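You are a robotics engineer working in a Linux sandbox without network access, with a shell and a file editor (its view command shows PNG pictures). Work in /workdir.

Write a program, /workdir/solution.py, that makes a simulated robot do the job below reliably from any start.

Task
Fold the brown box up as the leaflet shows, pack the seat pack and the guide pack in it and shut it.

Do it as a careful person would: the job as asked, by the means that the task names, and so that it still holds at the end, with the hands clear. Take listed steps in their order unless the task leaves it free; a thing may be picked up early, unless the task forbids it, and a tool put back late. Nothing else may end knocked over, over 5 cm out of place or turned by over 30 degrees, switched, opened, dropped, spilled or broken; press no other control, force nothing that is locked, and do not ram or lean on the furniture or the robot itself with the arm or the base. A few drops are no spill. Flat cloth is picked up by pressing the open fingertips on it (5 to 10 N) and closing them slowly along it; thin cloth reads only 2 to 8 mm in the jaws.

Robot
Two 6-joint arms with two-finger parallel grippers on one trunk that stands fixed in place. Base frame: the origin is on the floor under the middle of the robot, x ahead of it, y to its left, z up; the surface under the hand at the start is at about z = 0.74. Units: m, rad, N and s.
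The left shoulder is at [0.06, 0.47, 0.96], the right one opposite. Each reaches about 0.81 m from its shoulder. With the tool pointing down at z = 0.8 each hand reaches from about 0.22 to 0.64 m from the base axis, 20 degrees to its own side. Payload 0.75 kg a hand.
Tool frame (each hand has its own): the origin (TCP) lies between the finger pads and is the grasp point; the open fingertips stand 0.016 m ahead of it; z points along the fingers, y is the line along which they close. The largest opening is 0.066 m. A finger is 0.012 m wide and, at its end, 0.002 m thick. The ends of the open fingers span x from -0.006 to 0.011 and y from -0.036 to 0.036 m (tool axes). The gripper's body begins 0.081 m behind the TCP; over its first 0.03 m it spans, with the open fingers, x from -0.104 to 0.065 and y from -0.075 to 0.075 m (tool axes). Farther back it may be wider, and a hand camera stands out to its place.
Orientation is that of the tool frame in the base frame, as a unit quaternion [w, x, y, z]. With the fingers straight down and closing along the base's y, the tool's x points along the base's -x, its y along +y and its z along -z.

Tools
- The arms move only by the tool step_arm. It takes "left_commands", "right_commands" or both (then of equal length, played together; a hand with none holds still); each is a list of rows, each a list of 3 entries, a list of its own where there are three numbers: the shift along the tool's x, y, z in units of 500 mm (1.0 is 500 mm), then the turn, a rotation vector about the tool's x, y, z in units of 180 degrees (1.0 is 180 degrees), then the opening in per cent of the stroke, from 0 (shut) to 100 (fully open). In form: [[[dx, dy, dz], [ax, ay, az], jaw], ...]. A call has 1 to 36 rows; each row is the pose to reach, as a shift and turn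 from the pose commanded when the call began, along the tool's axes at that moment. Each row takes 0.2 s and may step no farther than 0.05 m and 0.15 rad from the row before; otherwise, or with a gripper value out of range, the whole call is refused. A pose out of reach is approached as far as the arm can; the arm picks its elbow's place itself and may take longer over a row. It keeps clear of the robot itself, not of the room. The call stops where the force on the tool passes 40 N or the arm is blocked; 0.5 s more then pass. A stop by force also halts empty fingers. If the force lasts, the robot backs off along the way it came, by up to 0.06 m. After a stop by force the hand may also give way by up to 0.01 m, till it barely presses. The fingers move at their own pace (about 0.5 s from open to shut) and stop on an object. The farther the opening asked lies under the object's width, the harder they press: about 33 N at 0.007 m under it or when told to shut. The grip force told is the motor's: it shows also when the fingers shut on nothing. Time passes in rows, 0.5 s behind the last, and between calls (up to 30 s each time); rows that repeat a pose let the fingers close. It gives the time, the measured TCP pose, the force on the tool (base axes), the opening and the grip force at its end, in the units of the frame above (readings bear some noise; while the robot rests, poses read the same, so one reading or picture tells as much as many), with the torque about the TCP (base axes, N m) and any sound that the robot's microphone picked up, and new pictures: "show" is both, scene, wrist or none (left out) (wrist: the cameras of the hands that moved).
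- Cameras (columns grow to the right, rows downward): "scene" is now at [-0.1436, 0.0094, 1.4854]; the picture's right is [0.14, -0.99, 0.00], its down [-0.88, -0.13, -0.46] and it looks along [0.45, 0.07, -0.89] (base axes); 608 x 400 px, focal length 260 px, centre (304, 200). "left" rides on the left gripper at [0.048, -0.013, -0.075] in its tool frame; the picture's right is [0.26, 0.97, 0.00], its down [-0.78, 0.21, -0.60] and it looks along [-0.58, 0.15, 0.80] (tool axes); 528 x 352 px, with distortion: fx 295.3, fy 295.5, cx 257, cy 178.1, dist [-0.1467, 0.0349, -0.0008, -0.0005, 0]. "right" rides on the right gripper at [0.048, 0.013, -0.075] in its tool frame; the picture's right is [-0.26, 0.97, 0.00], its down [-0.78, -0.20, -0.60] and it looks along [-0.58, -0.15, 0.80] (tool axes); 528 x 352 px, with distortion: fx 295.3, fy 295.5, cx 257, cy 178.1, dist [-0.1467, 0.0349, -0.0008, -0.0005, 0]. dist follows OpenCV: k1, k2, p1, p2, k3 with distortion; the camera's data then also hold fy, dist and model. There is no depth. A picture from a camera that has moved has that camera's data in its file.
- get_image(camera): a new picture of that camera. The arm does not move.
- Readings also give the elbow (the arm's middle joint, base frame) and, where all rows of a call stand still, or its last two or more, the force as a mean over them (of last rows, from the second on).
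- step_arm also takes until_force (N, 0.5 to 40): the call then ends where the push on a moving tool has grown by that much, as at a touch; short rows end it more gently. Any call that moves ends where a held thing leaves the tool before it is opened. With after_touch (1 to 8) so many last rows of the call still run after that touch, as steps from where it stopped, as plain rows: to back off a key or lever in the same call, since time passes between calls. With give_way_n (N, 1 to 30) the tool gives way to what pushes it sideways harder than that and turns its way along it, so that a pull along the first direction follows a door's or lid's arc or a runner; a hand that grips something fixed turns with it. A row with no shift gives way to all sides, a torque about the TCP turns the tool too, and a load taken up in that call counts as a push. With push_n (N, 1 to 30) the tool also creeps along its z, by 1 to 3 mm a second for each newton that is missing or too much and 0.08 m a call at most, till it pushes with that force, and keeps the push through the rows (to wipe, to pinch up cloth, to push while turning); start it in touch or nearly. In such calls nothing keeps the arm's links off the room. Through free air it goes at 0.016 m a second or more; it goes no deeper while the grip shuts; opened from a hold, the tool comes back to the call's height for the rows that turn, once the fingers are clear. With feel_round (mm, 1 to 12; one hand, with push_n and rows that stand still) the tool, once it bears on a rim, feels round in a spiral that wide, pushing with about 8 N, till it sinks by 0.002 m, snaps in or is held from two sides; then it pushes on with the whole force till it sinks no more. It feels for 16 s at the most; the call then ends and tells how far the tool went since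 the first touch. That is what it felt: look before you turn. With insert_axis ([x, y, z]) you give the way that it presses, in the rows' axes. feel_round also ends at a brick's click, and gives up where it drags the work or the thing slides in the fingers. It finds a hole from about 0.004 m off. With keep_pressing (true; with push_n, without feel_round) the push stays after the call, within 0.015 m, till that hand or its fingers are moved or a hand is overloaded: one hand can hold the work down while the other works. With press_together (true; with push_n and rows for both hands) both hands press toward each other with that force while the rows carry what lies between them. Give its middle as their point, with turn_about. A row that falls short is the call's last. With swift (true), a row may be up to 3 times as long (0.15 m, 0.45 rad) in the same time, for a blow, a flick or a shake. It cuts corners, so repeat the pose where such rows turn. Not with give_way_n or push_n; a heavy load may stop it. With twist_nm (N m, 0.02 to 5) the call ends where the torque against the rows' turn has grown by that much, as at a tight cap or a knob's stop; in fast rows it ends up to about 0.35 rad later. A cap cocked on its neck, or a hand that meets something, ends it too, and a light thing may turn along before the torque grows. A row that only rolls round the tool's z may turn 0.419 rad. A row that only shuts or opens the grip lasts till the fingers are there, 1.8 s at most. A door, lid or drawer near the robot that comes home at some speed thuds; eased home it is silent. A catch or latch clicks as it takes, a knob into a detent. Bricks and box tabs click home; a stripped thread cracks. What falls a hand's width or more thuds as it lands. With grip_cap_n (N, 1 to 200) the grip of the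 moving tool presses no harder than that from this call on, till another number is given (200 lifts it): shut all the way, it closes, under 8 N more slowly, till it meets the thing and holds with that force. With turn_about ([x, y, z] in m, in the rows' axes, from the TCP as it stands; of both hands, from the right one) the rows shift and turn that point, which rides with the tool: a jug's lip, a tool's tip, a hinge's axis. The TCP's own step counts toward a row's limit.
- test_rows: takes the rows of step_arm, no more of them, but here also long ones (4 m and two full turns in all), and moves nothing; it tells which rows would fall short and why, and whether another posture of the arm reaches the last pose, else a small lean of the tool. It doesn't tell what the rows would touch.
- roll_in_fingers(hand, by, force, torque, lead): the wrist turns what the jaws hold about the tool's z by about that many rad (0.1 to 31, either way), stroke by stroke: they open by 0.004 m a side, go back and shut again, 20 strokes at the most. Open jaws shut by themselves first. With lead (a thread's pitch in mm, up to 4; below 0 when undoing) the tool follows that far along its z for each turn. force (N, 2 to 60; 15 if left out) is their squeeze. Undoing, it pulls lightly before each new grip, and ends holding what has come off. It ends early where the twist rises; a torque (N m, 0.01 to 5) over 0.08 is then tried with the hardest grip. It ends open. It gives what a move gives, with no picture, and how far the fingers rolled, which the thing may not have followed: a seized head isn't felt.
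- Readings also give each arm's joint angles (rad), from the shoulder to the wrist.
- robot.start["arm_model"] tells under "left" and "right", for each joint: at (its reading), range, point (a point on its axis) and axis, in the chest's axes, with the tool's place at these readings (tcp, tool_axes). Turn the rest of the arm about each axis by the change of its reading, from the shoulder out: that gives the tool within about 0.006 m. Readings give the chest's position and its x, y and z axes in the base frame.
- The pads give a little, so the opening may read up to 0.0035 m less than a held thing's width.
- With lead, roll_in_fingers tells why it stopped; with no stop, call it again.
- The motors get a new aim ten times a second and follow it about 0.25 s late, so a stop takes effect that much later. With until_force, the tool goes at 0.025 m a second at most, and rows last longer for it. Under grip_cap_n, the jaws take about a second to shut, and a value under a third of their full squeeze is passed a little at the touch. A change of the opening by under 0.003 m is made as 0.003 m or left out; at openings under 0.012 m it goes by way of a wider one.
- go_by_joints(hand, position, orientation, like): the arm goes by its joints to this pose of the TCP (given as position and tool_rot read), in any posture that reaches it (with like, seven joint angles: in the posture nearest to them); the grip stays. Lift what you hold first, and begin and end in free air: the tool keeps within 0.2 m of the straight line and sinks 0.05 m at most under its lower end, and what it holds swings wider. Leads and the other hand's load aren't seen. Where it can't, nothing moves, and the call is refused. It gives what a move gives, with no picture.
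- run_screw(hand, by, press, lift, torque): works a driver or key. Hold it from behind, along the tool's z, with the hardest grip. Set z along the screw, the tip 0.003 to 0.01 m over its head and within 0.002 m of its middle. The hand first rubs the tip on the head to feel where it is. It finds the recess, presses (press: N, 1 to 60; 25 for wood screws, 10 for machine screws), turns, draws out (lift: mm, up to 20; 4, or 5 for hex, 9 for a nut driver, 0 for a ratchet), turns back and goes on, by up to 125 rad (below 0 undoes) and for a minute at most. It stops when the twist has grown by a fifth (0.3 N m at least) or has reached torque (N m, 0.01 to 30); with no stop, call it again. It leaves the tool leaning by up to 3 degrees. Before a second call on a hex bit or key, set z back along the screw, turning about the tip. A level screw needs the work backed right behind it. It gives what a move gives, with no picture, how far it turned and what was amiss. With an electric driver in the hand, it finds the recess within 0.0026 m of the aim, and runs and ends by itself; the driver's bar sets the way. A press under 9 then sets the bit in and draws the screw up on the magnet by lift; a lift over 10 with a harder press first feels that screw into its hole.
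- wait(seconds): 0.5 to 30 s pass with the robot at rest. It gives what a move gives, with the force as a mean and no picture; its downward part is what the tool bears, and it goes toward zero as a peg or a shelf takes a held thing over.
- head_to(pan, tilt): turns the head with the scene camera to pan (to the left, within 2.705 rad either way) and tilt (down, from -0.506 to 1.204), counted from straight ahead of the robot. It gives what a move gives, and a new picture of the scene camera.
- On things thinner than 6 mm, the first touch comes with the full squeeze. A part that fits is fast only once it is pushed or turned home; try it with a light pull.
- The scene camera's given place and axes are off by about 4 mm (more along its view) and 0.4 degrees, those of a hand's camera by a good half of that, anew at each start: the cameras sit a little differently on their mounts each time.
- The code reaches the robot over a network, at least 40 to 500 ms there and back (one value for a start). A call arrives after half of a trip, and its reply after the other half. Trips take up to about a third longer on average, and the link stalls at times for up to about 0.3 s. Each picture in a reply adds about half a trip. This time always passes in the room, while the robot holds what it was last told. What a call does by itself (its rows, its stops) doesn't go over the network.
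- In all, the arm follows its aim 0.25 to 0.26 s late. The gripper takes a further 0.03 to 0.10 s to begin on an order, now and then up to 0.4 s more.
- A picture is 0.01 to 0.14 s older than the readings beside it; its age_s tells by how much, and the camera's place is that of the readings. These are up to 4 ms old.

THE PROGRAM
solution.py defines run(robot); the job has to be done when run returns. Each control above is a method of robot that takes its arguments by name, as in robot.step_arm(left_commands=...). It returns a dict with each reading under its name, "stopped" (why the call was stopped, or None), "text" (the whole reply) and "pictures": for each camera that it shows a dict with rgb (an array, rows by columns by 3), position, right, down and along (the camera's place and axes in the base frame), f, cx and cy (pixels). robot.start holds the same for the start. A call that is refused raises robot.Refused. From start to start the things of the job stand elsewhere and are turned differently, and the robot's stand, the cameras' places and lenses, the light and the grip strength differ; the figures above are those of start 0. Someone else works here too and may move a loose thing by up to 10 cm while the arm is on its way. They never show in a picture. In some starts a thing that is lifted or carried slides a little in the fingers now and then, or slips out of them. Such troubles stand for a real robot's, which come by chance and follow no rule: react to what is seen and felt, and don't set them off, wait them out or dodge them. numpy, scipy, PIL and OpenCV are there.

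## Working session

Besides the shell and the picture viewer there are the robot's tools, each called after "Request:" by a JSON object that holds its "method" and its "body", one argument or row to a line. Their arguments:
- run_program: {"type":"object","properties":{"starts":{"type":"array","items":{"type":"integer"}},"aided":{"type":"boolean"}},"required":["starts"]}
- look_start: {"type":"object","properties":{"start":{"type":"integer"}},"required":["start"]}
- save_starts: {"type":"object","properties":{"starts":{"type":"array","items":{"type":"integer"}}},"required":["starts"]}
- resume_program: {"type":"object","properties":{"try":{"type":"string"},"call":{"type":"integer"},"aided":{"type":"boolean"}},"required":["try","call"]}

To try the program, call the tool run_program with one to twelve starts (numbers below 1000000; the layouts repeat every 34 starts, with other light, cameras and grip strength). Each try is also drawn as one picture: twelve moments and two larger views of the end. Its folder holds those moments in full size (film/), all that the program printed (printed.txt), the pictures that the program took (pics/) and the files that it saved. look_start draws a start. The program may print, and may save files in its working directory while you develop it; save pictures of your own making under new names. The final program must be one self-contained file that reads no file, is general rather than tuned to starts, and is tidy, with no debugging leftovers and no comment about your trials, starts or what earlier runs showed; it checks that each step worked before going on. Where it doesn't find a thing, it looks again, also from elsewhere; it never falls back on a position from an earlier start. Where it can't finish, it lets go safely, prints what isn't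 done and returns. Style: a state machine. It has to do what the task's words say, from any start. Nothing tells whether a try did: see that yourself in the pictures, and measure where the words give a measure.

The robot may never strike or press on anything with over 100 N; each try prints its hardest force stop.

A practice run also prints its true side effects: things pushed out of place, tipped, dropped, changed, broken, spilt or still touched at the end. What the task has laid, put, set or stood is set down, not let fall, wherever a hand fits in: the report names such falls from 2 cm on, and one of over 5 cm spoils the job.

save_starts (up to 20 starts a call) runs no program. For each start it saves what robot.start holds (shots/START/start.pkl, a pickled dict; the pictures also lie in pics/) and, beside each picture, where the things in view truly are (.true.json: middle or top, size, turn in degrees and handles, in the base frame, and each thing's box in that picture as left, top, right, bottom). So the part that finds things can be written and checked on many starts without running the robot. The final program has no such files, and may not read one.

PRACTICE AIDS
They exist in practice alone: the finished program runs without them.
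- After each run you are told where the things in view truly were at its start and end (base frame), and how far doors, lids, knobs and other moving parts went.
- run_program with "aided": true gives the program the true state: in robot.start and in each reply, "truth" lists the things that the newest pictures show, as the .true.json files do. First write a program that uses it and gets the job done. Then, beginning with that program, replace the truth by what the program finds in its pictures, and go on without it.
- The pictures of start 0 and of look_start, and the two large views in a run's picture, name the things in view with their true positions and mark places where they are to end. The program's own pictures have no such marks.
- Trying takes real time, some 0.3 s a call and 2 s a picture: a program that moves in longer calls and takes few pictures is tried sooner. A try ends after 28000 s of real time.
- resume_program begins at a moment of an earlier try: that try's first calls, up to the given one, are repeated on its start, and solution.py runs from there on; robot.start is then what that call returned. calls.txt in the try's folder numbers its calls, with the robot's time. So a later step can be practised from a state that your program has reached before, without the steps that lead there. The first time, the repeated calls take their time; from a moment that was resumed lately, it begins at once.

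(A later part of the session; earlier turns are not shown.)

```bash
cd /workdir; cat src/e_bench.py; sed -n 1,260p src/f_job.py
```

```text
# ---------------------------------------------------------------- skills

class Bench:
    """The robot at its table: finding things, going to them, gripping them and moving the box about."""

    def __init__(self, robot):
        self.rig = Rig(robot)
        self.left, self.right = self.hands = self.rig.hands[LEFT], self.rig.hands[RIGHT]
        self.box = Thing('brown box', blank_panels(), (1, 0))
        self.packs = [pack('seat pack', 78, 42, 24, (-1, -2)), pack('guide pack', 60, 46, 20, (1, 1))]
        self.sight = Sight(self.rig.hands, [self.box] + self.packs)

    # Looking

    def see(self, thing, *hands, shift=.002, turn=1., creases=(), yaws=(0,), least=.6):
        """Fit a thing, near where it was, to new pictures from the head and these hands."""
        views = [self.rig.look(camera) for camera in [SCENE] + [hand.name for hand in hands]]
        self.sight.loosen(thing, shift, turn, creases)
        guesses = [{**shape, 'yaw': thing['yaw'] + yaw} for yaw in yaws for shape in thing.shapes]
        if shift > .01:
            guesses = self.sight.search(thing, views[0], guesses)[:5]
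        if not self.sight.fit(thing, views, guesses, least):
            self.sight.known.discard(thing)
            raise Trouble('the %s is not where it was' % thing.name)
        self.sight.known.add(thing)

    def find(self, thing):
        """Search the whole table for a thing, from the head and, failing that, from elsewhere."""
        for camera, pan in ((SCENE, None), (SCENE, .25), (SCENE, -.25), (LEFT, 0), (RIGHT, None)):
            if pan is not None:
                self.rig.call('head_to', pan=pan, tilt=1.1)
                self.sight.remount(SCENE)
            if camera != SCENE:
                self.watch(self.rig.hands[camera])
            if self.sight.locate(thing, self.rig.look(camera)):
                return
        raise Trouble('the %s is not to be seen' % thing.name)

    def survey(self, shift=.005, turn=3., **options):
        """Take both hands off the box and measure it with all three cameras."""
        for hand in self.hands:
            self.watch(hand)
        self.see(self.box, *self.hands, shift=shift, turn=turn, **options)

    # Going about

    def headroom(self, hand):
        """The height at which a hand passes over all that stands up on its side of the box."""
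        corners = np.vstack([self.box.but(shape).corners() for shape in self.box.shapes])
        if hand is self.left:
            corners = corners[self.box.local(corners)[:, 1] > -75]
        return max(corners[:, 2].max(), TABLE + .02) + .045

    def travel(self, hand, p, R, jaw=100, **options):
        hand.travel(p, R, jaw, self.headroom(hand), **options)

    def park(self, hand):
        """Out of the head's view."""
        hand.jump(np.array([.3, hand.side * .42, 1.]), leaning(-hand.side * 30, 0))

    def watch(self, hand):
        """Clear of the box, with the hand's camera on it."""
        y = hand.side * np.clip(hand.side * self.box['y'] + .32, .15, .45)
        p = np.array([.34, y, .94])
        if norm(hand.aim()[0] - p) > .02:
            self.travel(hand, p, leaning(-hand.side * 75, 0))

    def approach(self, hand, thing, plan, jaw, back=.04, **options):
        """Go to just short of a planned pose and look again. Gives the pose as it is planned now."""
        p, R = plan()
        self.travel(hand, p - R[:, 2] * back, R, jaw, **options)
        self.see(thing, hand)
        p, R = plan()
        return hand.path().to(p - R[:, 2] * back * .75, R), p

    def press(self, hand, plan, force):
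        """Press both open fingertips down. On flat card that tells how high they truly are."""
        path, p = self.approach(hand, self.box, plan, 100)
        path.to(p + Z * .012).to(p, step=.005).to(force=-Z * force).stay(1).play()
        miss = hand.pose()[0][2] - p[2]
        if abs(miss) > .008:
            raise Trouble('the %s fingertips are not on the card' % hand.name)
        if p[2] < TABLE + .01:
            self.sight.touch(hand, miss)
            hand.goal = hand.q

    def lift(self, hand, height=.07):
        hand.path().to(*hand.pose()).by(Z * .01, step=.005).by(Z * (height - .01)).play()

    def grip(self, hand, thing, plan, width, jaw=45, back=.04, cap=25):
        path, p = self.approach(hand, thing, plan, jaw, back, grip_cap_n=cap)
        path.to(p, step=.01).stay(7, jaw=0).play()
        self.check_grip(hand, width)

    def check_grip(self, hand, width):
        if not width[0] < hand.width < width[1]:
            raise Trouble('the %s hand reads a width of %.1f mm' % (hand.name, hand.width))

    def release(self, hand, jaw=35, back=.05):
        hand.path().to().stay(3, jaw).back(back, step=.012).play()

    # Moving the box

    def on_floor(self, u, v, azimuth, tilt):
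        """A plan for fingertips on the card, in the box's own axes."""
        return lambda: (self.box.at(u, v, 1 + 5.7 * abs(sind(tilt))), self.box.R @ leaning(azimuth, tilt))

    def lies_at(self, place, tolerance=1.):
        box = self.box
        miss = box['x'] - place[0], box['y'] - place[1], wrap(box['yaw'] - place[2], 180)
        return (np.abs(miss) < np.array([.01, .02, 5]) * tolerance).all()

    def slide(self, place, tolerance=1.):
        """Drag the box to a place (x, y, yaw) with the right hand's fingertips."""
        box, hand = self.box, self.right
        for _ in range(4):
            if self.lies_at(place, tolerance):
                return
            goal, v = box.placed(*place), -10 if box['side+'] > 45 else CENTROID
            plans = [self.on_floor(0, v, azimuth, tilt) for tilt in (10, 0, 20, 30) for azimuth in (90, 0, 180, 270)]
            plan = max(plans, key=lambda plan: min(hand.margin([plan(), box.carried(plan(), goal)]), .25))
            self.press(hand, plan, 15)
            for _ in range(3):
                self.drag(hand, goal)
                if self.lies_at(place, .7 * tolerance) or hand.margin([box.carried(hand.pose(), goal)]) < .15:
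                    break
            self.lift(hand)
            self.see(box, hand, shift=.004, turn=2)
        if not self.lies_at(place, 2 * tolerance):
            raise Trouble('the box does not slide to its place')

    def drag(self, hand, goal):
        """Card follows a turn of the fingertips only while it slides, so they go to and fro as they turn."""
        box, (p0, R0), down = self.box, hand.pose(), hand.force[:3]
        shift, turn = box.carried((p0, R0), goal)[0] - p0, wrap(goal['yaw'] - box['yaw'], 180)
        strokes = int(max(abs(turn) / 18 - norm(shift) / .15 + .8, 0))
        path, across = hand.path(), unit(R0[:, 0] * [1, 1, 0])
        across *= -np.sign((spin(Z, turn / 2) @ across) @ [.5, 1, 0])
        for k in steps(0, 1, 1 / (norm(shift) / .01 + 14 * strokes + 2)):
            p = p0 + shift * k + spin(Z, turn * k) @ across * .035 * (1 - cosd(360 * strokes * k))
            path.add(p, spin(Z, turn * k) @ R0, force=down + .35 * norm(down) * (p - path.p) / (norm(p - path.p) + .001))
        path.stay(1).play()
        hand.path().to(*hand.pose(), force=down).stay(1).play()
        box.follow((p0, R0), hand.pose())
        self.see(box, shift=.02, turn=3 + abs(turn) / 2, yaws=-turn * steps(-.1, 1, 6 / max(abs(turn), 6)))

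    def clamp(self, hand, u, tilt):
        """Grip the double front wall from above."""
        def plan():
            return self.box.at(u, 68.2, 22 + 5.5 * abs(sind(tilt))), self.box.R @ leaning(0, tilt)
        self.grip(hand, self.box, plan, (6.5, 11), jaw=50, cap=200)

    def steer(self, hand, place):
        """Take the clamped box to a place and hold it down there."""
        box, start = self.box, hand.pose()
        hand.path().to(*box.carried(hand.aim(), box.placed(*place)), step=.012, turn=.06).to(force=-Z * 6).stay(1).play()
        box.follow(start, hand.pose())
        self.check_grip(hand, (6.5, 11))


# ---------------------------------------------------------------- the folds

# Views of the blank: the hand's roll, the azimuth and size of its tilt, the camera's distance.
VIEWS = [(0, 56, -10, .27), (56, 56, -15, .26), (110, 56, 0, .24), (60, 140, 15, .22),
         (20, -20, 10, .22), (150, 56, 10, .22), (90, 56, 5, .2)]
# Curling the inner wall over: lean, gap, height and lead of the jaws, force inward and down.
CURL = [(40, 46, 37, 0, 4, 4), (40, 48, 25, 0, 6, 5), (30, 39, 25, 0, 6, 5),
        (19, 30, 26, 1, 6, 5), (9, 18.5, 26, 2, 6, 4), (0, 10, 26, 1, 2, 3)]
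ROLL = 'front', 'top', 'inner'
LATCHED = dict(zip(ROLL, (90, 76, 104)))
SPRUNG = [dict(zip(ROLL, angles)) for angles in ((25, 0, 0), (45, 4, 4), (52, 28, 8), (52, 35, 40), (52, 43, 70))]
AFTER_LATCH = 'crease_back', 'fold_lid', 'pack'
PACKING = .37, .03, 0
ON_CARD = 1, 4                                             # widths that the jaws read on one thickness
STEPS = {'look': 'finding the things', 'raise_sides': 'raising the sides', 'fold_ears': 'folding the ears in',
         'latch_front': 'latching the front wall', 'crease_back': 'raising the back wall',
         'fold_lid': "folding the lid's wings and flap", 'pack': 'packing the packs', 'shut': 'shutting the lid'}


class Pinch:
    """Raising a side with one hand: one fingertip holds the floor down at a depth inside the
    crease, while the other pushes on the side's edge and the hand tips over. It is worked out
    in the plane across the crease."""

    HEIGHT = 43

    def __init__(self, box, end):
        self.out, self.axis = box.R @ X * end, box.R @ Y * -end
        self.origin, self.R = box.at(end * 81.5, -20), box.R @ leaning(90, 0)
        self.angle = box['side' + END[end]]
        self.tip = -1.8 if self.angle < 10 else -1
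        self.depth = min(63 - self.edge(self.angle)[0], self.HEIGHT - 2)
        self.wide = min(68, self.edge(self.angle)[0] + self.depth + 7)

    def edge(self, angle):
        return self.HEIGHT * polar(angle) + 1.5 * polar(angle - 90)

    def inner(self, tip):
        return np.array([-self.depth, 1 + 2 * sind(max(tip, 0))])

    def contact(self, angle, tip):
        """How far up the outer finger the side's edge lies."""
        return (self.edge(angle) - self.inner(tip)) @ polar(tip + 90)

    def gap(self, angle, tip):
        if angle - tip < 85:
            return (self.edge(angle) - self.inner(tip)) @ polar(tip) - .079 * max(self.contact(angle, tip), 0)
        return (1.5 - polar(angle - 90) @ self.inner(tip)) / (polar(angle - 90) @ polar(tip))

    def row(self, tip, gap, down=0., push=0., lead=0., up=0.):
        out, height = self.inner(tip) + gap / 2 * polar(tip)
        moment = np.cross(self.out * gap / 2e3 * cosd(tip), Z * down)
        return (self.origin + (self.out * out + Z * (height + up)) * 1e-3, spin(self.axis, tip) @ self.R,
                opening(gap - lead), np.r_[-Z * down - self.out * push, moment])

    def course(self, goal):
        """Tips of the hand and angles of the side: first with the edge sticking to the outer
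        finger, then with it sliding up that finger."""
        course, angle = [(self.tip, self.angle)], self.angle
        for tip in steps(self.tip, 36, 2.15):
            angles = np.arange(angle, tip + 90, .25)
            angle = min(angles, key=lambda a: abs(self.contact(a, tip) - self.contact(*course[0][::-1])))
            course.append((tip, angle))
            if angle >= goal:
                return course, []
        return course, [(tip, a) for a in steps(angle, goal, 5)] if angle - tip > 36 else []


class Job(Bench):
    """The state machine. Each state checks its own work and gives the name of the next."""

    def look(self):
        for hand in self.hands:
            self.park(hand)
        for thing in [self.box] + self.packs:
            if thing not in self.sight.known:
                self.find(thing)
        return self.pending

    def calibrate(self):
        """Learn the joints' offsets and the cameras' mounts from several views of the flat blank."""
        for hand in self.hands:
            for roll, azimuth, tilt, distance in VIEWS:
                R = spin(np.r_[polar(-hand.side * azimuth - 90), 0], tilt) @ leaning(-hand.side * roll, 0)
                camera, along = R @ [.045, -hand.side * .013, -.092], R @ unit([-.5, hand.side * .13, .86])
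                p = self.box.at(0, -30) - along * distance - camera
                while hand.reach_of(p, R) > .53:
                    p = p + unit((hand.chain.shoulder - p) * [1, 1, 0]) * .015
                hand.path().to(np.maximum(p, [.29, -1, 0]), R, step=.03).play(free=True)
                self.see(self.box, hand, shift=0, turn=0, least=.75)
            self.park(hand)
        return 'clear_table'

    def clear_table(self):
        """Move packs that lie where the box is to be folded."""
        for item in self.packs:
            self.see(item, shift=.005, turn=3)
        for item, other in sorted(itertools.permutations(self.packs), key=lambda pair: self.crowding(*pair)):
            if item['y'] < .21 or self.crowding(item, other) > -.06:
                spots = [item.placed(x, y, 90) for y in (.25, .28) for x in np.arange(.33, .5, .02)]
                spot = max(spots, key=lambda spot: min(norm(spot.middle - other.middle), .1) * 10
                           - norm(spot.middle - item.middle))
                self.carry(item, lambda: spot, .03)
                self.see(item, self.left, shift=.004, turn=4)
        self.park(self.left)
        return 'turn_blank'

    @staticmethod
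    def crowding(item, other):
        """How near the other pack comes to the fingers that grip this one."""
        return -min(norm(item.at(0, side * 33) - other.middle) for side in (1, -1))

    def carry(self, item, goal, height):
        """Pick a pack up and set it down where goal() has it, at this height over the table."""
        hand, width = self.left, item.size[1] * 1e3
        widths = width - 5, width + 3

        def take(azimuth, tilt, roll, _):
            return item.middle + Z * (.007 - item.size[2] / 2), item.R @ leaning(azimuth, tilt) @ spin(X, roll)

        def put(azimuth, tilt, _, flip):
            place = goal()
            return place.middle + Z * (.007 - item.size[2] / 2), place.R @ leaning(azimuth + flip, tilt)

        def ease(way):
            twist = hand.solve(*take(*way))[0][5] - hand.solve(*put(*way))[0][5]
            return (min(hand.margin([take(*way)]), hand.margin([put(*way)]), .3)
                    - abs(way[1]) / 500 - abs(way[2]) / 100 - abs(twist) / 100)
        way = max(itertools.product((0, 180), (0, 12, -12, 24, -24, 36, -36), (0, 9, -9), (0, 180)), key=ease)
        self.grip(hand, item, lambda: take(*way), widths, jaw=opening(width + 18), back=.06, cap=15)
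        self.sight.known.discard(item)
        try:
            self.hover(hand, *put(*way), height)
            self.check_grip(hand, widths)
            self.see(self.box, hand)
            self.set_down(hand, *put(*way), widths)
        except Trouble:
            if widths[0] < hand.width < widths[1]:
                self.hover(hand, *take(*way), height)
                self.set_down(hand, *take(*way), widths)
            raise
        item.state = goal().state
        self.sight.known.add(item)

    def hover(self, hand, p, R, height):
        """Carry a pack to over a pose, no higher than it has to be."""
        path = hand.path()
        path.to(np.r_[path.p[:2], max(path.p[2], TABLE + .037)], step=.008)
        path.swing(np.r_[(path.p + p)[:2] / 2, TABLE + .007 + height], R, 0).to(np.r_[p[:2], path.p[2]]).play(laden=True)

    def set_down(self, hand, p, R, widths):
        path = hand.path()
        path.to(np.r_[p[:2], path.p[2]], R).to(p, step=.006).to(force=-Z * 3).stay(2).play(laden=True)
        self.check_grip(hand, widths)
        hand.path().to().stay(3, opening(widths[1] + 6)).by(Z * .075, step=.012).play()

    def turn_blank(self):
        """Bring the blank's front wall round to the left, where the table leaves most room for that."""
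        box = self.box
        if abs(wrap(box['yaw'], 180)) > 70:
            room = self.sight.clearance(self.rig.look(SCENE), box)
            usable = (PLAN[..., 0] > .36) & (PLAN[..., 0] < .48) & (PLAN[..., 1] > -.52) & (PLAN[..., 1] < -.15)
            spot = PLAN[usable][np.argmax(np.minimum(room, .26)[usable] + .02 * PLAN[usable][:, 1])]
            for yaw in np.linspace(wrap(box['yaw'], 180), 0, 4):
                self.slide((*(spot + spin(Z, yaw) @ Y * -CENTROID * 1e-3)[:2], yaw), 2)
        return 'raise_sides'

    def raise_sides(self):
        for end in (1, -1):
            name = 'side' + END[end]
            for _ in range(8):
                if self.box[name] > 76:
                    break
                self.slide((.4, -.11, 0), 1.5)
                self.pinch(end)
            else:
                raise Trouble('a side does not stay up')
        return 'fold_ears'

    def pinch(self, end):
        """One stroke at a side. The last bends it far over and holds it, for card springs back."""
        hand, box, name = self.right, self.box, 'side' + END[end]

        def plan():
            pinch = Pinch(box, end)
            return pinch.row(pinch.tip, pinch.wide)[:2]
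        last, down = box[name] > 45, 17
        most, cap = (4, 8) if box[name] > 5 else (7, 10.5)
        path, p = self.approach(hand, box, plan, opening(Pinch(box, end).wide), .03 + .043 * sind(box[name]), grip_cap_n=cap)
        pinch = Pinch(box, end)
        path.to(p + Z * .01, jaw=opening(pinch.wide), step=.008).to(p, step=.005)
        path.through(pinch.row(pinch.tip, pinch.wide, down * k) for k in (.3, .6, 1, 1)).play()
        pinch.origin[2] += hand.pose()[0][2] - p[2]
        down += np.clip(19 - hand.load[2], 0, 7)
        box.shapes = [{name: angle} for angle in np.arange(max(box[name], 0), 100, 20)]

        def row(tip, angle, share=1.):
            push = min(most, max(4, most - (tip - 10) / 2.5)) * np.clip((45 - angle + tip) / 20, 0, 1)
            return pinch.row(tip, pinch.gap(angle, tip), down, push * share, np.clip((60 - angle + tip) / 3, 1, 16) * share)
        sticking, sliding = pinch.course(141 if last else 115)
        hand.path().add(*pinch.row(pinch.tip, pinch.wide - 3, down)).through(
            row(*sticking[0], share) for share in (0, .3, .8, 1, 1, 1)).play()
        for part, force in ((sticking[:8], cap), (sticking[8:], 8), (sliding, 13)):
            if part:
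                hand.path().through(row(*point) for point in part).play(grip_cap_n=force)
        if last:
            self.rig.wait(30)
        tip = sticking[-1][0]
        path = hand.path().through(pinch.row(tip, gap, down * .6) for gap in steps(hand.width + 2, 68, 4))
        path.through(pinch.row(tip, 68, down * k, up=up) for k, up in ((.6, 0), (.3, 0), (0, 3), (0, 12), (0, 30), (0, 50)))
        path.by(Z * .03).to(R=pinch.R).play()
        ears = {edge + ' ear' + END[end]: 5 for edge in ('front', 'back')}
        self.see(box, hand, shift=.02, turn=4, creases=ears)

    def crease(self, name, spot, grip, top, back=.035, others=lambda angle: {}):
        """Grip a panel by its faces, bend it far over, hold it there and bring it to where it will stay."""
        hand, box, rest = self.right, self.box, .59 * top

        def pose(angles):
            bent = box.but(angles)
            return bent.at(*spot, on=name), bent.frame(name)[0] @ grip
        self.grip(hand, box, lambda: pose({}), ON_CARD, back=back)
        box.shapes = [{name: angle} for angle in np.linspace(box[name], rest, 4)]
        hand.path().through(pose({name: angle, **others(angle)}) for angle in steps(box[name], top, 6.5)).stay(1).play()
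        self.check_grip(hand, ON_CARD)
        self.rig.wait(10)
        bent = {name: top, **others(top)}
        end = box.but({name: rest})
        hand.path().through(pose({key: bent[key] + (end[key] - bent[key]) * k for key in bent})
                            for k in steps(0, 1, 7 / (top - rest))).play()
        self.check_grip(hand, ON_CARD)
        self.release(hand, 32, max(back, .05))
        box.state[name], box.shapes = rest, [{}]

    def fold_ears(self):
        box = self.box
        self.slide((.39, -.19, 0))
        self.watch(self.right)
        self.press(self.left, self.on_floor(0, 151, 90, -37), 12)
        for edge, toward in (('front', 1), ('back', -1)):
            for end in (1, -1):
                name, side = edge + ' ear' + END[end], 'side' + END[end]
                if box[name] < 75:
                    self.crease(name, (end * 108.5, toward * 100), axes(-end * X, end * toward * Y), 146,
                                others=lambda angle: {side: min(84, box[side])})
                    self.sight.loosen(box, creases={name: 3, side: 3})
        self.lift(self.left)
        self.watch(self.left)
        return 'crease_front'

    def tip_over(self, hand, v, angle, seconds, rise, down):
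        """Tip the gripped box about a crease of its floor, so that the table bends what lies beyond."""
        box, (p, R) = self.box, hand.aim()
        pivot, axis = box.at(0, v), box.R @ X * -np.sign(v)

        def row(a):
            turn = spin(axis, a)
            return pivot + turn @ (p - pivot) + Z * min(rise, a * 3e-4), turn @ R, 0, -Z * min(down, a / 15)
```

```bash
cd /workdir; sed -n 260,503p src/f_job.py
```

```text
            return pivot + turn @ (p - pivot) + Z * min(rise, a * 3e-4), turn @ R, 0, -Z * min(down, a / 15)
        hand.path().through(row(a) for a in steps(0, angle, 5)).play(laden=True)
        self.rig.wait(seconds)
        hand.path().through(row(a) for a in steps(angle, 0, 5)).play(laden=True)

    def crease_front(self):
        """Lift the front wall off the table, so that a finger gets under its edge."""
        hand, box = self.left, self.box
        self.slide((.385, -.05, 0))
        self.watch(self.right)
        if box['front'] < 9:
            self.grip(hand, box, lambda: (box.at(-99, 46, on='side-'), box.frame('side-')[0] @ axes(X, Y)), ON_CARD)
            box.shapes = [{'front': angle} for angle in (0, 13, 26)]
            self.tip_over(hand, 71.6, 62, 4, .004, 0)
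            self.release(hand)
            self.survey(creases={'top': 1.5, 'inner': 1.5})
        if box['front'] < 7:
            raise Trouble('the front wall lies flat')
        return 'roll_front'

    def roll_front(self):
        """Push the front wall up by its edge, curl the inner wall over and down, and latch it."""
        hand, box = self.left, self.box
        self.press(self.right, self.on_floor(-20, -12, -90, -25), 16)

        def row(middle, lean, roll, gap, force):
            v, w = middle + polar(90 - lean) * 5.5 * sind(roll)
            return (box.at(-30, 71.6 + v, w), box.R @ spin(X, -lean) @ leaning(0, roll), opening(gap), box.R @ np.r_[0, force])

        def push(angles, out=0):
            front, top, inner = np.cumsum(angles)
            edge = 43 * polar(front) + 6.8 * polar(top) + 40 * polar(inner) + 1.5 * polar(inner - 90)
            gap, first = np.interp(inner, [30, 90, 140], [18, 44, 44]), sum(start())
            finger = edge - 8 * polar(max(inner, 75)) + polar(-40) * np.interp(inner, [120, 170], [2, 0])
            force = np.interp(inner, [first, min(first + 40, 109), 110, 150], [0, 2.3, 2.5, 4.5]) * (out == 0)
            return row(finger + polar(-40) * gap / 2 + [out, 0], 40, 0, gap, polar(inner + 90) * force)

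        def curl(lean, gap, height, lead, inward, down):
            return row([1.5, height] - polar(-lean) * gap / 2, lean, np.interp(lean, [0, 30], [30, 0]), gap - lead, [-inward, -down])

        def upright(angle):
            return row(36 * polar(angle) + 1.5 * polar(angle - 90) - polar(-40) * 30, 40, 0, 60,
                       polar(angle + 90) * np.interp(angle, [50, 90], [0, 4]))

        def start():
            return np.array([box[name] for name in ROLL])
        curled = box['top'] + box['inner'] > 55
        first = (lambda: upright(min(box['front'], 70) - 12)) if curled else (lambda: push(start(), 14))
        path, _ = self.approach(hand, box, lambda: first()[:2], first()[2], .06 if curled else .04, grip_cap_n=200)
        path.to(*first()[:3], step=.01)
        box.shapes = SPRUNG + [LATCHED]
        if curled:
            path.through(upright(angle) for angle in steps(min(box['front'], 70) - 12, 90, 4)).play()
        else:
            path.through(push(start(), out) for out in (10, 6, 3, 0)).play()
            lead, last = FREE, start()
            for angles in np.maximum([(52, 9, 7), (76, 8, 7), (89, 12, 9), (90, 38, 12)], start()):
                lead, last = hand.track([push(k) for k in steps(last, angles, [3, 6, 6])], lead), angles
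        for first, last in zip(CURL, CURL[1:]):
            hand.path().through(curl(*k) for k in np.linspace(first, last, 5)[1:]).play()
        self.check_grip(hand, (7, 16))
        box.state.update(front=90, top=56, inner=118)
        return 'latch_front'

    def latch_front(self):
        """One hand keeps the double wall together while the other presses its top till the tabs click."""
        holder, presser, box = self.left, self.right, self.box
        p, R = holder.pose()
        holder.path().to(p, R, 0, -Z * 3).stay(3).play(grip_cap_n=7)
        for _ in range(3):
            p, R = holder.pose()
            if box.local(p)[2] > 26:
                holder.path().to(p - Z * .012, R, force=-Z * 13, step=.004).stay(2).play()
        holder.path().to(*holder.pose(), force=-Z * 5).stay(2).play()
        self.lift(presser, .06)
        R = box.R @ spin(Y, 6) @ spin(X, 25) @ leaning(-65, 0)
        presser.path().to(box.at(55, -15, 70), R, 0).to(box.at(55, 60, 70)).play(grip_cap_n=10)
        box.shapes = [{}]
        try:
            self.see(box, presser, shift=.004, turn=2, creases={'front': 1, 'top': 6, 'inner': 8})
        finally:
            box.shapes = SPRUNG[2:] + [LATCHED]
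        p, clicks = box.at(55, 66, 47.5), self.rig.clicks
        lead = presser.track([(p + Z * .005, R)] * 6, chunk=2) * [1, 1, 0]
        for force in (0, 12, 18, 25):
            presser.path().to(p + lead, force=box.R @ [0, .25 * force, -force]).stay(1).play()
        for cap in (5, 3, 5, 8):
            if self.rig.clicks == clicks:
                holder.path().to(*holder.pose(), force=-Z * 8).stay(4).play(grip_cap_n=cap)
        presser.path().to(*presser.pose()).by(Z * .02).to(box.at(55, -40, 100)).play()
        self.release(holder, 50)
        self.survey()
        if box['front'] < 80 or not self.rig.clicks:
            raise Trouble('the front wall has not latched')
        box.state.update(LATCHED)
        self.sight.loosen(box, creases=dict.fromkeys(ROLL, 1))
        return 'crease_back'

    def crease_back(self):
        hand, box = self.right, self.box
        if box['back'] < 25:
            self.clamp(hand, 0, 12)
            self.steer(hand, (.385, -.11, 0))
            box.shapes = [{'back': angle} for angle in (0, 20, 40)]
            self.tip_over(hand, -71.6, 88, 10, 0, 3)
            self.release(hand, 50)
            self.survey(creases={'lid': 4})
        if box['back'] < 20:
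            raise Trouble('the back wall lies flat')
        return 'fold_lid'

    def fold_lid(self):
        """The lid's wings and flap, with the box turned so that the right hand gets round each.
        The flap is bent less: by springing back against the front wall it keeps the lid shut."""
        box = self.box
        self.clamp(self.left, -30, 30)
        for end, yaw, raised in ((1, -10, 60), (-1, 20, 45)):
            name = 'wing' + END[end]
            if box[name] < 80:
                self.steer(self.left, (.385, -.09, yaw))
                self.crease(name, (end * 103, -219), spin(Z, end * 24) @ axes(Y, -X), 146, .095,
                            lambda angle: {'back': np.interp(angle, [0, 40], [box['back'], raised])})
                self.check_crease(name, 76)
        if box['flap'] < 68:
            self.steer(self.left, (.385, -.11, 0))
            self.crease('flap', (0, -267), axes(Y, -X), 134, .05,
                        lambda angle: {'back': np.interp(angle, [0, 144], [box['back'], 14])})
            box.state['back'] = 28
            self.check_crease('flap', 68)
        self.steer(self.left, PACKING)
        self.release(self.left, 50)
        return 'pack'

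    def check_crease(self, name, least):
        self.watch(self.right)
        self.see(self.box, *self.hands, creases={name: 8, 'back': 7, 'lid': 3})
        if self.box[name] < least:
            raise Trouble('the %s has sprung back' % name)

    def pack(self):
        box = self.box
        for item, u in zip(self.packs, (-31, 31)):
            def goal():
                return item.placed(*box.at(u, -4)[:2], box['yaw'] + 90).but({'z': TABLE + CARD + item.size[2] / 2})
            if not self.packed(item, u):
                self.watch(self.left)
                self.see(box, self.left, shift=.004, turn=2)
                self.see(item, shift=.005, turn=3)
                self.carry(item, goal, .054)
                self.sight.loosen(item, .004, 4)
                self.sight.fit(item, [self.rig.look(camera) for camera in (SCENE, LEFT)])
            if not self.packed(item, u):
                raise Trouble('the %s does not lie in its place' % item.name)
        return 'shut'

    def packed(self, item, u):
        """Whether a pack lies in its half of the box, clear of where the wings and the flap go."""
        across, along, _ = (self.box.local(item.corners()) * [np.sign(u), 1, 1]).T
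        return -3 < across.min() and across.max() < 70 and -65 < along.min() and along.max() < 50

    def on_lid(self, wall, angle, radius=115):
        """The pose of fingertips that push on the lid."""
        bent = self.box.but({'back': wall, 'lid': angle})
        R = bent.R @ leaning(90, 90 - np.interp(wall + angle, [20, 60, 90, 180], [22, 15, 15, 55]))
        return bent.at(0, -114.5 - radius, -1.5 - 5.5 * abs(bent.frame('lid')[0][:, 2] @ R[:, 0]), 'lid'), R

    def shut(self):
        """Press the lid home and keep it there until its creases have given."""
        hand, box = self.right, self.box
        if box['back'] + box['lid'] < 160:
            self.tuck()
        else:
            self.approach(hand, box, lambda: self.on_lid(90, 78), 100)[0].to(*self.on_lid(90, 78)).play()
        box.shapes = [dict(back=wall, lid=angle) for wall, angle in ((87, 94), (86, 88), (85, 74), (52, 55))]
        hand.path().through(self.on_lid(90, angle) for angle in steps(78, 93, 1.5)).to(force=-Z * 4).stay(2).play()
        if self.left.pose()[0][2] < TABLE + .05:
            self.left.path().by(box.R @ Y * .02, step=.005).back(.05).play()
        self.rig.wait(30)
        self.rig.wait(30)
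        hand.path().to(*hand.pose()).by(Z * .012, step=.002).by(Z * .06, step=.01).play()
        self.rig.wait(5)
        self.survey(creases={'flap': 5})
        if box['back'] + box['lid'] < 177.5:
            raise Trouble('the lid is not shut')
        return 'done'

    def tuck(self):
        """The right hand swings the lid over; the left holds the box and then pushes the flap in."""
        front, back, box = self.left, self.right, self.box
        self.press(front, lambda: (box.at(0, 64.6, 51), box.R @ leaning(90, -45)), 12)
        height, wall, angle = box.local(front.pose()[0])[2] + 3.5, box['back'], np.clip(box['lid'], 0, 60)
        path, p = self.approach(back, box, lambda: self.on_lid(wall - 5, angle, 125), 100)
        box.shapes = [dict(back=wall, lid=angle), dict(back=52, lid=max(angle, 25)), dict(back=52, lid=max(angle, 45))]
        path.to(p).through(self.on_lid(k, angle, np.interp(k, [wall, wall + 30], [125, 115])) for k in steps(wall, 90, 4.5))
        path.through(self.on_lid(90, k) for k in steps(angle, 62, 3)).play()
        if norm(back.pose()[0] - path.p) > .012:
            back.path().through(self.on_lid(90, k) for k in steps(50, angle, 6)).play()
            raise Trouble('the wings do not go in')
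        front.path().to(*front.pose()).to(box.at(0, 82, height), step=.005).play()
        lead = back.track([self.on_lid(90, k) for k in (64, 66, 68, 70, 71, 72)], chunk=2)
        front.track([(box.at(0, v, height), front.aim()[1]) for v in (76, 71, 66, 63, 61, 61)], chunk=2)
        back.track([self.on_lid(90, k) for k in (73.5, 75, 76.5, 78)], lead, chunk=4)
        front.path().to(box.at(0, 82, height), step=.008).to(box.at(0, 82, 30)).to(box.at(0, 78, 30)).play()

    def recover(self):
        """Let go and take stock. The failed state then starts afresh from what is seen."""
        self.let_go()
        if self.pending != 'calibrate':
            with contextlib.suppress(Trouble):
                self.survey(shift=.02, turn=5)
        else:
            self.sight.known.discard(self.box)
        if self.pending in ('roll_front', 'latch_front') or self.pending in AFTER_LATCH and self.box['front'] < 70:
            self.pending = 'crease_front'
        return 'look'

    def let_go(self):
        for hand in self.hands:
            if hand.pose()[0][2] < .92:
                with contextlib.suppress(Trouble):
                    self.release(hand, max(hand.jaw, 50))
                with contextlib.suppress(Trouble):
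                    self.lift(hand, max(.92 - hand.pose()[0][2], .02))

    def run(self, state='look'):
        self.pending, failures, done = 'calibrate', collections.Counter(), set()
        while state != 'done':
            if state not in ('look', 'recover'):
                self.pending = state
            try:
                last, state = state, getattr(self, state)()
                done.add(last)
            except Trouble as trouble:
                print('%s: %s' % (state, trouble))
                failures[state] += 1
                if failures[state] > 4:
                    self.let_go()
                    print('Not done: %s.' % ', '.join(text for name, text in STEPS.items() if name not in done))
                    return
                state = 'recover'


def run(robot):
    Job(robot).run()
```

```bash
cd /workdir; cat dev/wrap.py dev/build.py dev/dry2.py dev/sum.sh dev/rl.py
```

```text
# ================================================================ development wrapper
import pickle, sys, traceback, os, time
np.set_printoptions(suppress=True, linewidth=200, precision=2)
NAMES={'front':'front wall','top':'wall top','inner':'inner wall','back':'back wall','lid':'lid','flap':'lid flap','side+':'left side','side-':'right side','front ear+':'left front ear','front ear-':'right front ear','back ear+':'left back ear','back ear-':'right back ear','wing+':'left lid wing','wing-':'right lid wing'}
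def short(k): return k.replace('front ear','fe').replace('back ear','be')
def true_box(truth,box):
    T={t['name'].replace('brown box ',''):t for t in truth}
    if 'brown box' not in T: return box.but({k:T[n]['now'] for k,n in NAMES.items() if n in T})
    b=T['brown box']; out=box.placed(b['centre'][0],b['centre'][1],b['yaw']-180).but({k:T[n]['now'] for k,n in NAMES.items() if n in T}).but({'z':.7415,'tilt':b['tilt']})
    A=[];B=[]
    for k,n in NAMES.items():
        if n in T and k in('front','back','side+','side-'): A.append(box.panels[k]['pivot']); B.append(T[n]['pivot'])
    if len(A)>=3:
        A=np.array(A+[[0,0,0]]);B=np.array(B+[b['centre']]); R=Rotation.align_vectors(B-B.mean(0),A-A.mean(0))[0].as_matrix(); t=B.mean(0)-R@A.mean(0)
        y=np.degrees(np.arctan2(R[1,0],R[0,0])); out=out.placed(t[0],t[1],out['yaw']+np.clip(wrap(y-out['yaw'],180),-.5,.5))
    return out.but({'yaw':wrap(out['yaw'],180)})
class Log:
    def __init__(s,robot):
        s.robot=robot; s.start=robot.start; s.Refused=robot.Refused; s.f=open('log.pkl','wb'); s.n=0; s.t=0; s.notes=[]; s.tb=Thing('box',blank_panels(),0); s.T={}; s.said={}; s.note('start',{},robot.start)
    def note(s,name,k,r):
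        s.t=r.get('time_s',s.t); s.tb=true_box(r.get('truth',[]),s.tb); s.T.update({t['name']:t for t in r.get('truth',[])})
        s.notes+=[l for l in r.get('text','').split('\n') if re.search('heard',l)]+(['STOP '+r['stopped'][:60]] if r.get('stopped') else [])
        if 'left_position' in r: s.last=r
        q=dict(r); q['pictures']={c:{**p,'rgb':cv2.imencode('.png',np.asarray(p['rgb']))[1]} for c,p in r.get('pictures',{}).items()}
        pickle.dump((name,k,q,s.n),s.f); s.f.flush()
    def __getattr__(s,name):
        fn=getattr(s.robot,name)
        def call(**k):
            r=fn(**k); s.n+=1; s.note(name,k,r); return r
        return call
def fmt(v,d=0): return '['+' '.join('%.*f'%(d,x) for x in v)+']'
def tip_force(a):
    mid,half=a.slack(a.q); e=a.q-a.chain.inverse(*a.command,a.q)[0]-mid; w=1/(half*STIFFNESS)
    return np.linalg.lstsq(a.chain.jacobian(a.q+a.offset,TIP)[:3].T*w[:,None],-e*STIFFNESS*w,rcond=None)[0]
ARM=('offset','low','high','jaw','command','goal','drag','force')
OWN=('rig','left','right','hands','box','packs','sight')
def snapshot(j):
    return dict(arms={a.name:{k:getattr(a,k) for k in ARM} for a in j.hands},things=[t.state for t in j.sight.things],shapes=[t.shapes for t in j.sight.things],clicks=j.rig.clicks,x=j.sight.x,P=j.sight.P,known=[t.name for t in j.sight.known],own={k:v for k,v in vars(j).items() if k not in OWN and not callable(v) and not isinstance(v,Thing)})
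def restore(j,s):
    for a in j.hands: vars(a).update(s['arms'][a.name])
    for t,st in zip(j.sight.things,s['things']): t.state=dict(st)
    for t,st in zip(j.sight.things,s.get('shapes',[])): t.shapes=st
    j.rig.clicks=s.get('clicks',0)
    if 'shapes' not in s:
        a,b=[j.sight.index[t.name] for t in j.packs]; j.packs[0].state,j.packs[1].state=j.packs[1].state,j.packs[0].state
    j.sight.x,j.sight.P=s['x'].copy(),s['P'].copy(); j.sight.known={t for t in j.sight.things if t.name in s["known"]}; vars(j).update(s['own'])
class Enough(Exception): pass
def run(robot):
    if not globals().get('LOUD'): sys.stdout.flush(); sys.stdout=open('out.txt','w',buffering=1)
    L=Log(robot); j=Job(L); first='look'; keep=open('states.pkl','wb'); fits=open('fits.pkl','wb'); marks=open('marks.pkl','wb'); t0=time.time()
    if RESUME: L.n,first,s=pickle.loads(RESUME); restore(j,s)
    def who():
        f=sys._getframe(2); out=[]
        while f and len(out)<2:
            n=f.f_code.co_name
            if n not in('_run_module_as_main',"_run_code","run_path","play","see",'travel','track','wrapped','run','send','fit','locate') and n[0]!='<': out.append(n)
            f=f.f_back
        return '.'.join(out[::-1])
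    def changes():
        b=L.tb; t=' '.join('%s %.0f'%(short(k),b[k]) for k in NAMES if abs(b[k]-L.said.get(k,0))>1.5); L.said.update({k:b[k] for k in NAMES if abs(b[k]-L.said.get(k,0))>1.5})
        pose=np.array([b['x']*1e3,b['y']*1e3,b['yaw']])
        if (np.abs(pose-L.said.get('pose',0))>[1.5,1.5,1]).any(): t='box%s '%fmt(pose)+t; L.said['pose']=pose
        if b.state.get('tilt',0)>1: t+=' tilt %d'%b['tilt']
        t+=' '+' '.join(L.notes); L.notes.clear(); return t
    play=Path.play
    def played(path,*a,**k):
        try: play(path,*a,**k)
        finally:
            pickle.dump((L.n,snapshot(j)),marks); marks.flush()
            h=path.hand; b=j.box; print('  m',L.n,who(),h.name[0]+fmt(b.local(h.pose()[0]),1),'e'+fmt((h.pose()[0]-path.p)@b.R*1e3),'F'+fmt(tip_force(h)@b.R),'w%.1f'%h.width,changes())
    Path.play=played
    fit=Sight.fit
    def fitted(S,thing,views,guesses=({},),*a,**k):
        pickle.dump((L.n,thing.name,[v.camera for v in views],list(guesses),snapshot(j),L.tb.state),fits); fits.flush(); was=thing.but({})
        ok=fit(S,thing,views,guesses,*a,**k); t=''
        if thing is j.box: b=L.tb; t=' '.join('%s %.0f/%.0f'%(short(k),thing[k],b[k]) for k in NAMES if abs(thing[k]-b[k])>3); half=180
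        else: T=L.T.get(thing.name,{'centre':[0,0,0],'yaw':0}); b=thing.placed(*T['centre'][:2],T['yaw']); half=90
        print(' v',L.n,who(),thing.name[:5],''.join(v.camera[0] for v in views),'ok' if ok else 'FAIL','%.2f/%d s%.0f'%(S.last['support'],S.last['count'],S.last['surprise']),'moved'+fmt([*((thing.middle-was.middle)[:2]*1e3),thing['yaw']-was['yaw']]),
              'err'+fmt([*((thing.middle-b.middle)[:2]*1e3),wrap(thing['yaw']-b['yaw'],half)],1) if L.T else fmt([*(thing.middle[:2]*1e3),thing['yaw']])+' '.join('%s %.0f'%(short(k),thing[k]) for k in thing.keys[4:] if abs(thing[k]-was[k])>3),t if L.T else '','|',changes())
        pickle.dump((L.n,snapshot(j)),marks); marks.flush()
        return ok
    Sight.fit=fitted
    for name in STATES:
        def wrapped(name=name,f=getattr(j,name)):
            pickle.dump((L.n,name,snapshot(j)),keep); keep.flush(); print('##',L.n,name,'t %.0f real %.0f'%(L.t,time.time()-t0),changes())
            if name==UNTIL: raise Enough()
            return f()
        setattr(j,name,wrapped)
    try: j.run(first)
    except Enough: pass
    except Exception: print(traceback.format_exc())
    print('## end',L.n,'t %.0f real %.0f'%(L.t,time.time()-t0),changes(),*[fmt(np.degrees(a.offset),1) for a in j.hands])
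"""build.py final | [until=STATE] [from=RUNDIR:CALL] [state=NAME] [extra=FILE] [NAME=value (upper case: a global)]"""
import sys,glob,pickle,re,py_compile
src=''.join(open(f).read() for f in sorted(glob.glob('/workdir/src/*.py'))); o=dict(a.split('=',1) for a in sys.argv[1:] if '=' in a)
def load(f):
    out=[]; f=open(f,'rb')
    while True:
        try: out.append(pickle.load(f))
        except EOFError: return out
if 'final' not in sys.argv:
    res=None
    if 'from' in o:
        run,call=o['from'].split(':'); d,=glob.glob('/workdir/runs/%s'%run) or glob.glob('/workdir/runs/%s_*'%run); call=int(call)
        S=[s for s in load(d+'/states.pkl') if s[0]==call and s[1]==o.get('state',s[1])]
        if S: res=pickle.dumps(S[-1])
        elif not glob.glob(d+'/marks.pkl'): res=pickle.dumps((call,o['state'],[s for s in load(d+'/fits.pkl') if s[0]==call][-1][4]))
        else: res=pickle.dumps((call,o['state'],[s for s in load(d+'/marks.pkl') if s[0]==call][-1][1]))
    job=src[src.index('class Job'):]; states=['look']+sorted(set(re.findall(r"return '(\w+)'",job))-{'done','look'})+['calibrate','recover']
    if 'extra' in o: src+=open(o['extra']).read()
    src+=open('/workdir/dev/wrap.py').read()+'STATES=%r\nUNTIL=%r\nRESUME=%r\n'%(states,o.get('until'),res)+''.join('%s=%s\n'%kv for kv in o.items() if kv[0].isupper())
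open('/workdir/solution.py','w').write(src); py_compile.compile('/workdir/solution.py',doraise=True); print('built')
"""dry2.py START [first state]: kinematic dry run of src/"""
import sys,os,pickle,traceback,glob,json
for f in sorted(glob.glob('/workdir/src/*.py')): exec(compile(open(f).read(),f,'exec'))
from scipy.optimize import nnls
np.set_printoptions(suppress=True,linewidth=200,precision=2)
STIFFNESS=STIFFNESS*1e6
N=int(sys.argv[1]); V='-v' in sys.argv; UNTIL=[a[6:] for a in sys.argv if a.startswith('until=')]
st=pickle.load(open('/workdir/shots/%d/start.pkl'%N,'rb')); jj=json.load(open('/workdir/shots/%d/pics/000_scene.true.json'%N)); T={t['name']:t for t in (jj if isinstance(jj,list) else [v for v in jj.values() if isinstance(v,list)][0])}
PLATE=cuboid((0.0,0.187),(-.6,.6),(.775,.833))
def dist(A,B):
    D=(A[:,None]-B[None]).reshape(-1,3)*1e3; x,_=nnls(np.vstack([D.T,np.full(len(D),1e3)]),[0,0,0,1e3],maxiter=2000); return float(np.linalg.norm(D.T@x/x.sum()))
PARTS='f f f f f f rail big wrist cam'.split()
class Fake:
    class Refused(Exception): pass
    def __init__(s):
        s.start=st; s.A={h:Arm(st,h) for h in HANDS}; s.q={h:s.A[h].q for h in HANDS}; s.cmd={h:s.A[h].reading for h in HANDS}; s.w={h:66. for h in HANDS}; s.t=0; s.reset(); s.free=None; s.n=0
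    def reset(s): s.gap={}; s.room={h:9 for h in HANDS}; s.q5={h:9 for h in HANDS}; s.far={h:0 for h in HANDS}
    def true(s,h): return s.q[h]+s.A[h].slack(s.q[h])[0]
    def rep(s):
        r={'stopped':None,'text':'click' if getattr(s,'state','')=='latch_front' else '','time_s':s.t}; s.n+=1
        for h in HANDS:
            q=s.true(h); p,R=s.A[h].chain.forward(q)[:2]; x,y,z,w=Rotation.from_matrix(R).as_quat(); r.update({h+'_position':p,h+'_tool_rot':[w,x,y,z],h+'_joint angles':np.insert(q,2,0),h+'_width':s.w[h]/1e3})
        return r
    def check(s,h):
        H={}
        for k in HANDS: a=s.A[k]; a.q=s.true(k)-(0 if not J.rig.hands[k].force.any() else s.true(k)-J.rig.hands[k].goal if k!=h else 0); a.width=s.w[k]; H[k]=list(zip(PARTS,a.solids()))
        a=s.A[h]; L=a.chain.limits; s.room[h]=min(s.room[h],np.minimum(a.q-L[:,0],L[:,1]-a.q).min()); s.q5[h]=min(s.q5[h],abs(a.q[4])); s.far[h]=max(s.far[h],a.reach_of(*a.pose()))
        def note(k,d):
            if d<s.gap.get(k,(12,))[0]: s.gap[k]=(round(d),s.n)
        o=RIGHT if h==LEFT else LEFT
        for k,A in H[h]:
            if k!='f': note(h[0]+'.'+k+'/table',(A[:,2].min()-.74)*1e3)
            for n,B in [('plate',PLATE)]+[(o[0]+'.'+x,y) for x,y in H[o]]+(list(J.box.solids().items())+[(p.name,p.corners()) for p in J.packs] if s.free else []):
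                if (np.maximum(A.min(0)-B.max(0),B.min(0)-A.max(0))<.012).all(): note(h[0]+'.'+k+'/'+n,dist(A,B))
    def step_arm(s,**k):
        h=LEFT if 'left_commands' in k else RIGHT; p0,R0=s.cmd[h]; rows=k[h+'_commands']; assert len(rows)<=36
        for d,w,j in rows:
            s.cmd[h]=(p0+R0@np.array(d)*.5,R0@turned(np.array(w)*np.pi)); q,e=s.A[h].chain.inverse(*s.cmd[h],s.q[h])
            if abs(q-s.q[h]).max()>.6: s.gap['JUMP '+h]=((q-s.q[h]).round(1),s.n)
            if e>1e-3: s.gap['SHORT '+h]=(e,s.n)
            s.q[h]=q; s.w[h]=j*.66; s.check(h)
        s.t+=len(rows)*.2+.7; return s.rep()
    def go_by_joints(s,hand,position,orientation,like=None):
        w,x,y,z=orientation; s.cmd[hand]=(np.array(position),Rotation.from_quat([x,y,z,w]).as_matrix()); s.q[hand]=s.A[hand].chain.inverse(*s.cmd[hand],np.array(like)[JOINTS])[0]; s.t+=3; return s.rep()
    def wait(s,seconds): s.t+=seconds; return s.rep()
F=Fake(); J=Job(F); pics=[0]
def see(self,thing,*hands,creases=(),guesses=({},),**k):
    pics[0]+=1+len(hands); c=dict(creases)
    for n in ('side+','side-'):
        if c.get(n,0)>20: thing.state[n]=min(85,thing[n]+29)
    if c.get('front',0)>20 or c.get('lid',0)>20: thing.state.update(guesses[0])
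def find(self,thing):
    t=T[thing.name]; thing.state=thing.placed(*t['centre'][:2],wrap(t['yaw']-180,180)).state; self.sight.known.add(thing)
Bench.see=see; Bench.find=find; Bench.check_grip=lambda *a:None; Rig.look=lambda *a:None; Sight.clearance=lambda *a:-np.linalg.norm(PLAN-[.44,-.46,.74],axis=2)
_t=Hand.travel
def trav(h,*a,**k):
    F.free=True
    try: _t(h,*a,**k)
    finally: F.free=None
Hand.travel=trav
state='look'
while state!='done' and state not in UNTIL:
    F.state=state; F.reset(); t=F.t
    try: nxt=getattr(J,state)()
    except Exception: print(N,state,''.join(traceback.format_exc().splitlines(True)[-11:])); break
    bad=F.gap or min(F.room.values())<.1 or min(F.q5.values())<.15
    if V or bad: print(N,state,'%.0fs'%(F.t-t),' '.join('%s room %.2f q5 %.2f far %.3f;'%(h[0],F.room[h],F.q5[h],F.far[h]) for h in HANDS if F.far[h]),F.gap)
    state=nxt
if V: print('time %.0f calls %d pics %d'%(F.t,F.n,pics[0]))
#!/bin/bash
# sum.sh [n]: states and troubles of the last run
cd /workdir; r=$(ls -d runs/*/ | tail -1 | cut -c6-8); r=${1:-$r}
for d in runs/${r}_*; do echo "== $d $(grep '^##' $d/out.txt | awk '{printf "%s:%s ",$3,$2}')$(grep '^## end' $d/out.txt | cut -d' ' -f4-7)"; grep -E "FAIL|^[a-z_]+:|Error|Trouble|Lost" $d/out.txt | cut -c1-190 | head -${N:-8}; done
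import sys,glob,pickle,numpy as np
ns={}; exec(''.join(open(f).read() for f in sorted(glob.glob('/workdir/src/*.py'))),ns); globals().update(ns)
np.set_printoptions(suppress=True,linewidth=200,precision=2)
def load(f):
    out=[]; f=open(f,'rb')
    while True:
        try: out.append(pickle.load(f))
        except EOFError: return out
def rundir(r): return glob.glob('/workdir/runs/%s*'%r)[0]
class Run:
    def __init__(s,r):
        s.d=rundir(r); s.log={l[3]:l for l in load(s.d+'/log.pkl')}; s.fits=load(s.d+'/fits.pkl'); s.start=list(s.log.values())[0][2]
    def snap(s,n): return [f for f in s.fits if f[0]<n][-1][4]
    def arm(s,n,h):
        a=Arm(s.start,h); vars(a).update(s.snap(n)['arms'][h]); a.read(s.log[n][2]); return a
    def box(s,n): return Thing('brown box',blank_panels(),(1,0)).but(s.snap(n)['things'][0])
```

```bash
cd /workdir; python3 dev/build.py; python3 -m pyflakes solution.py 2>/dev/null | head
```

```text
built
```

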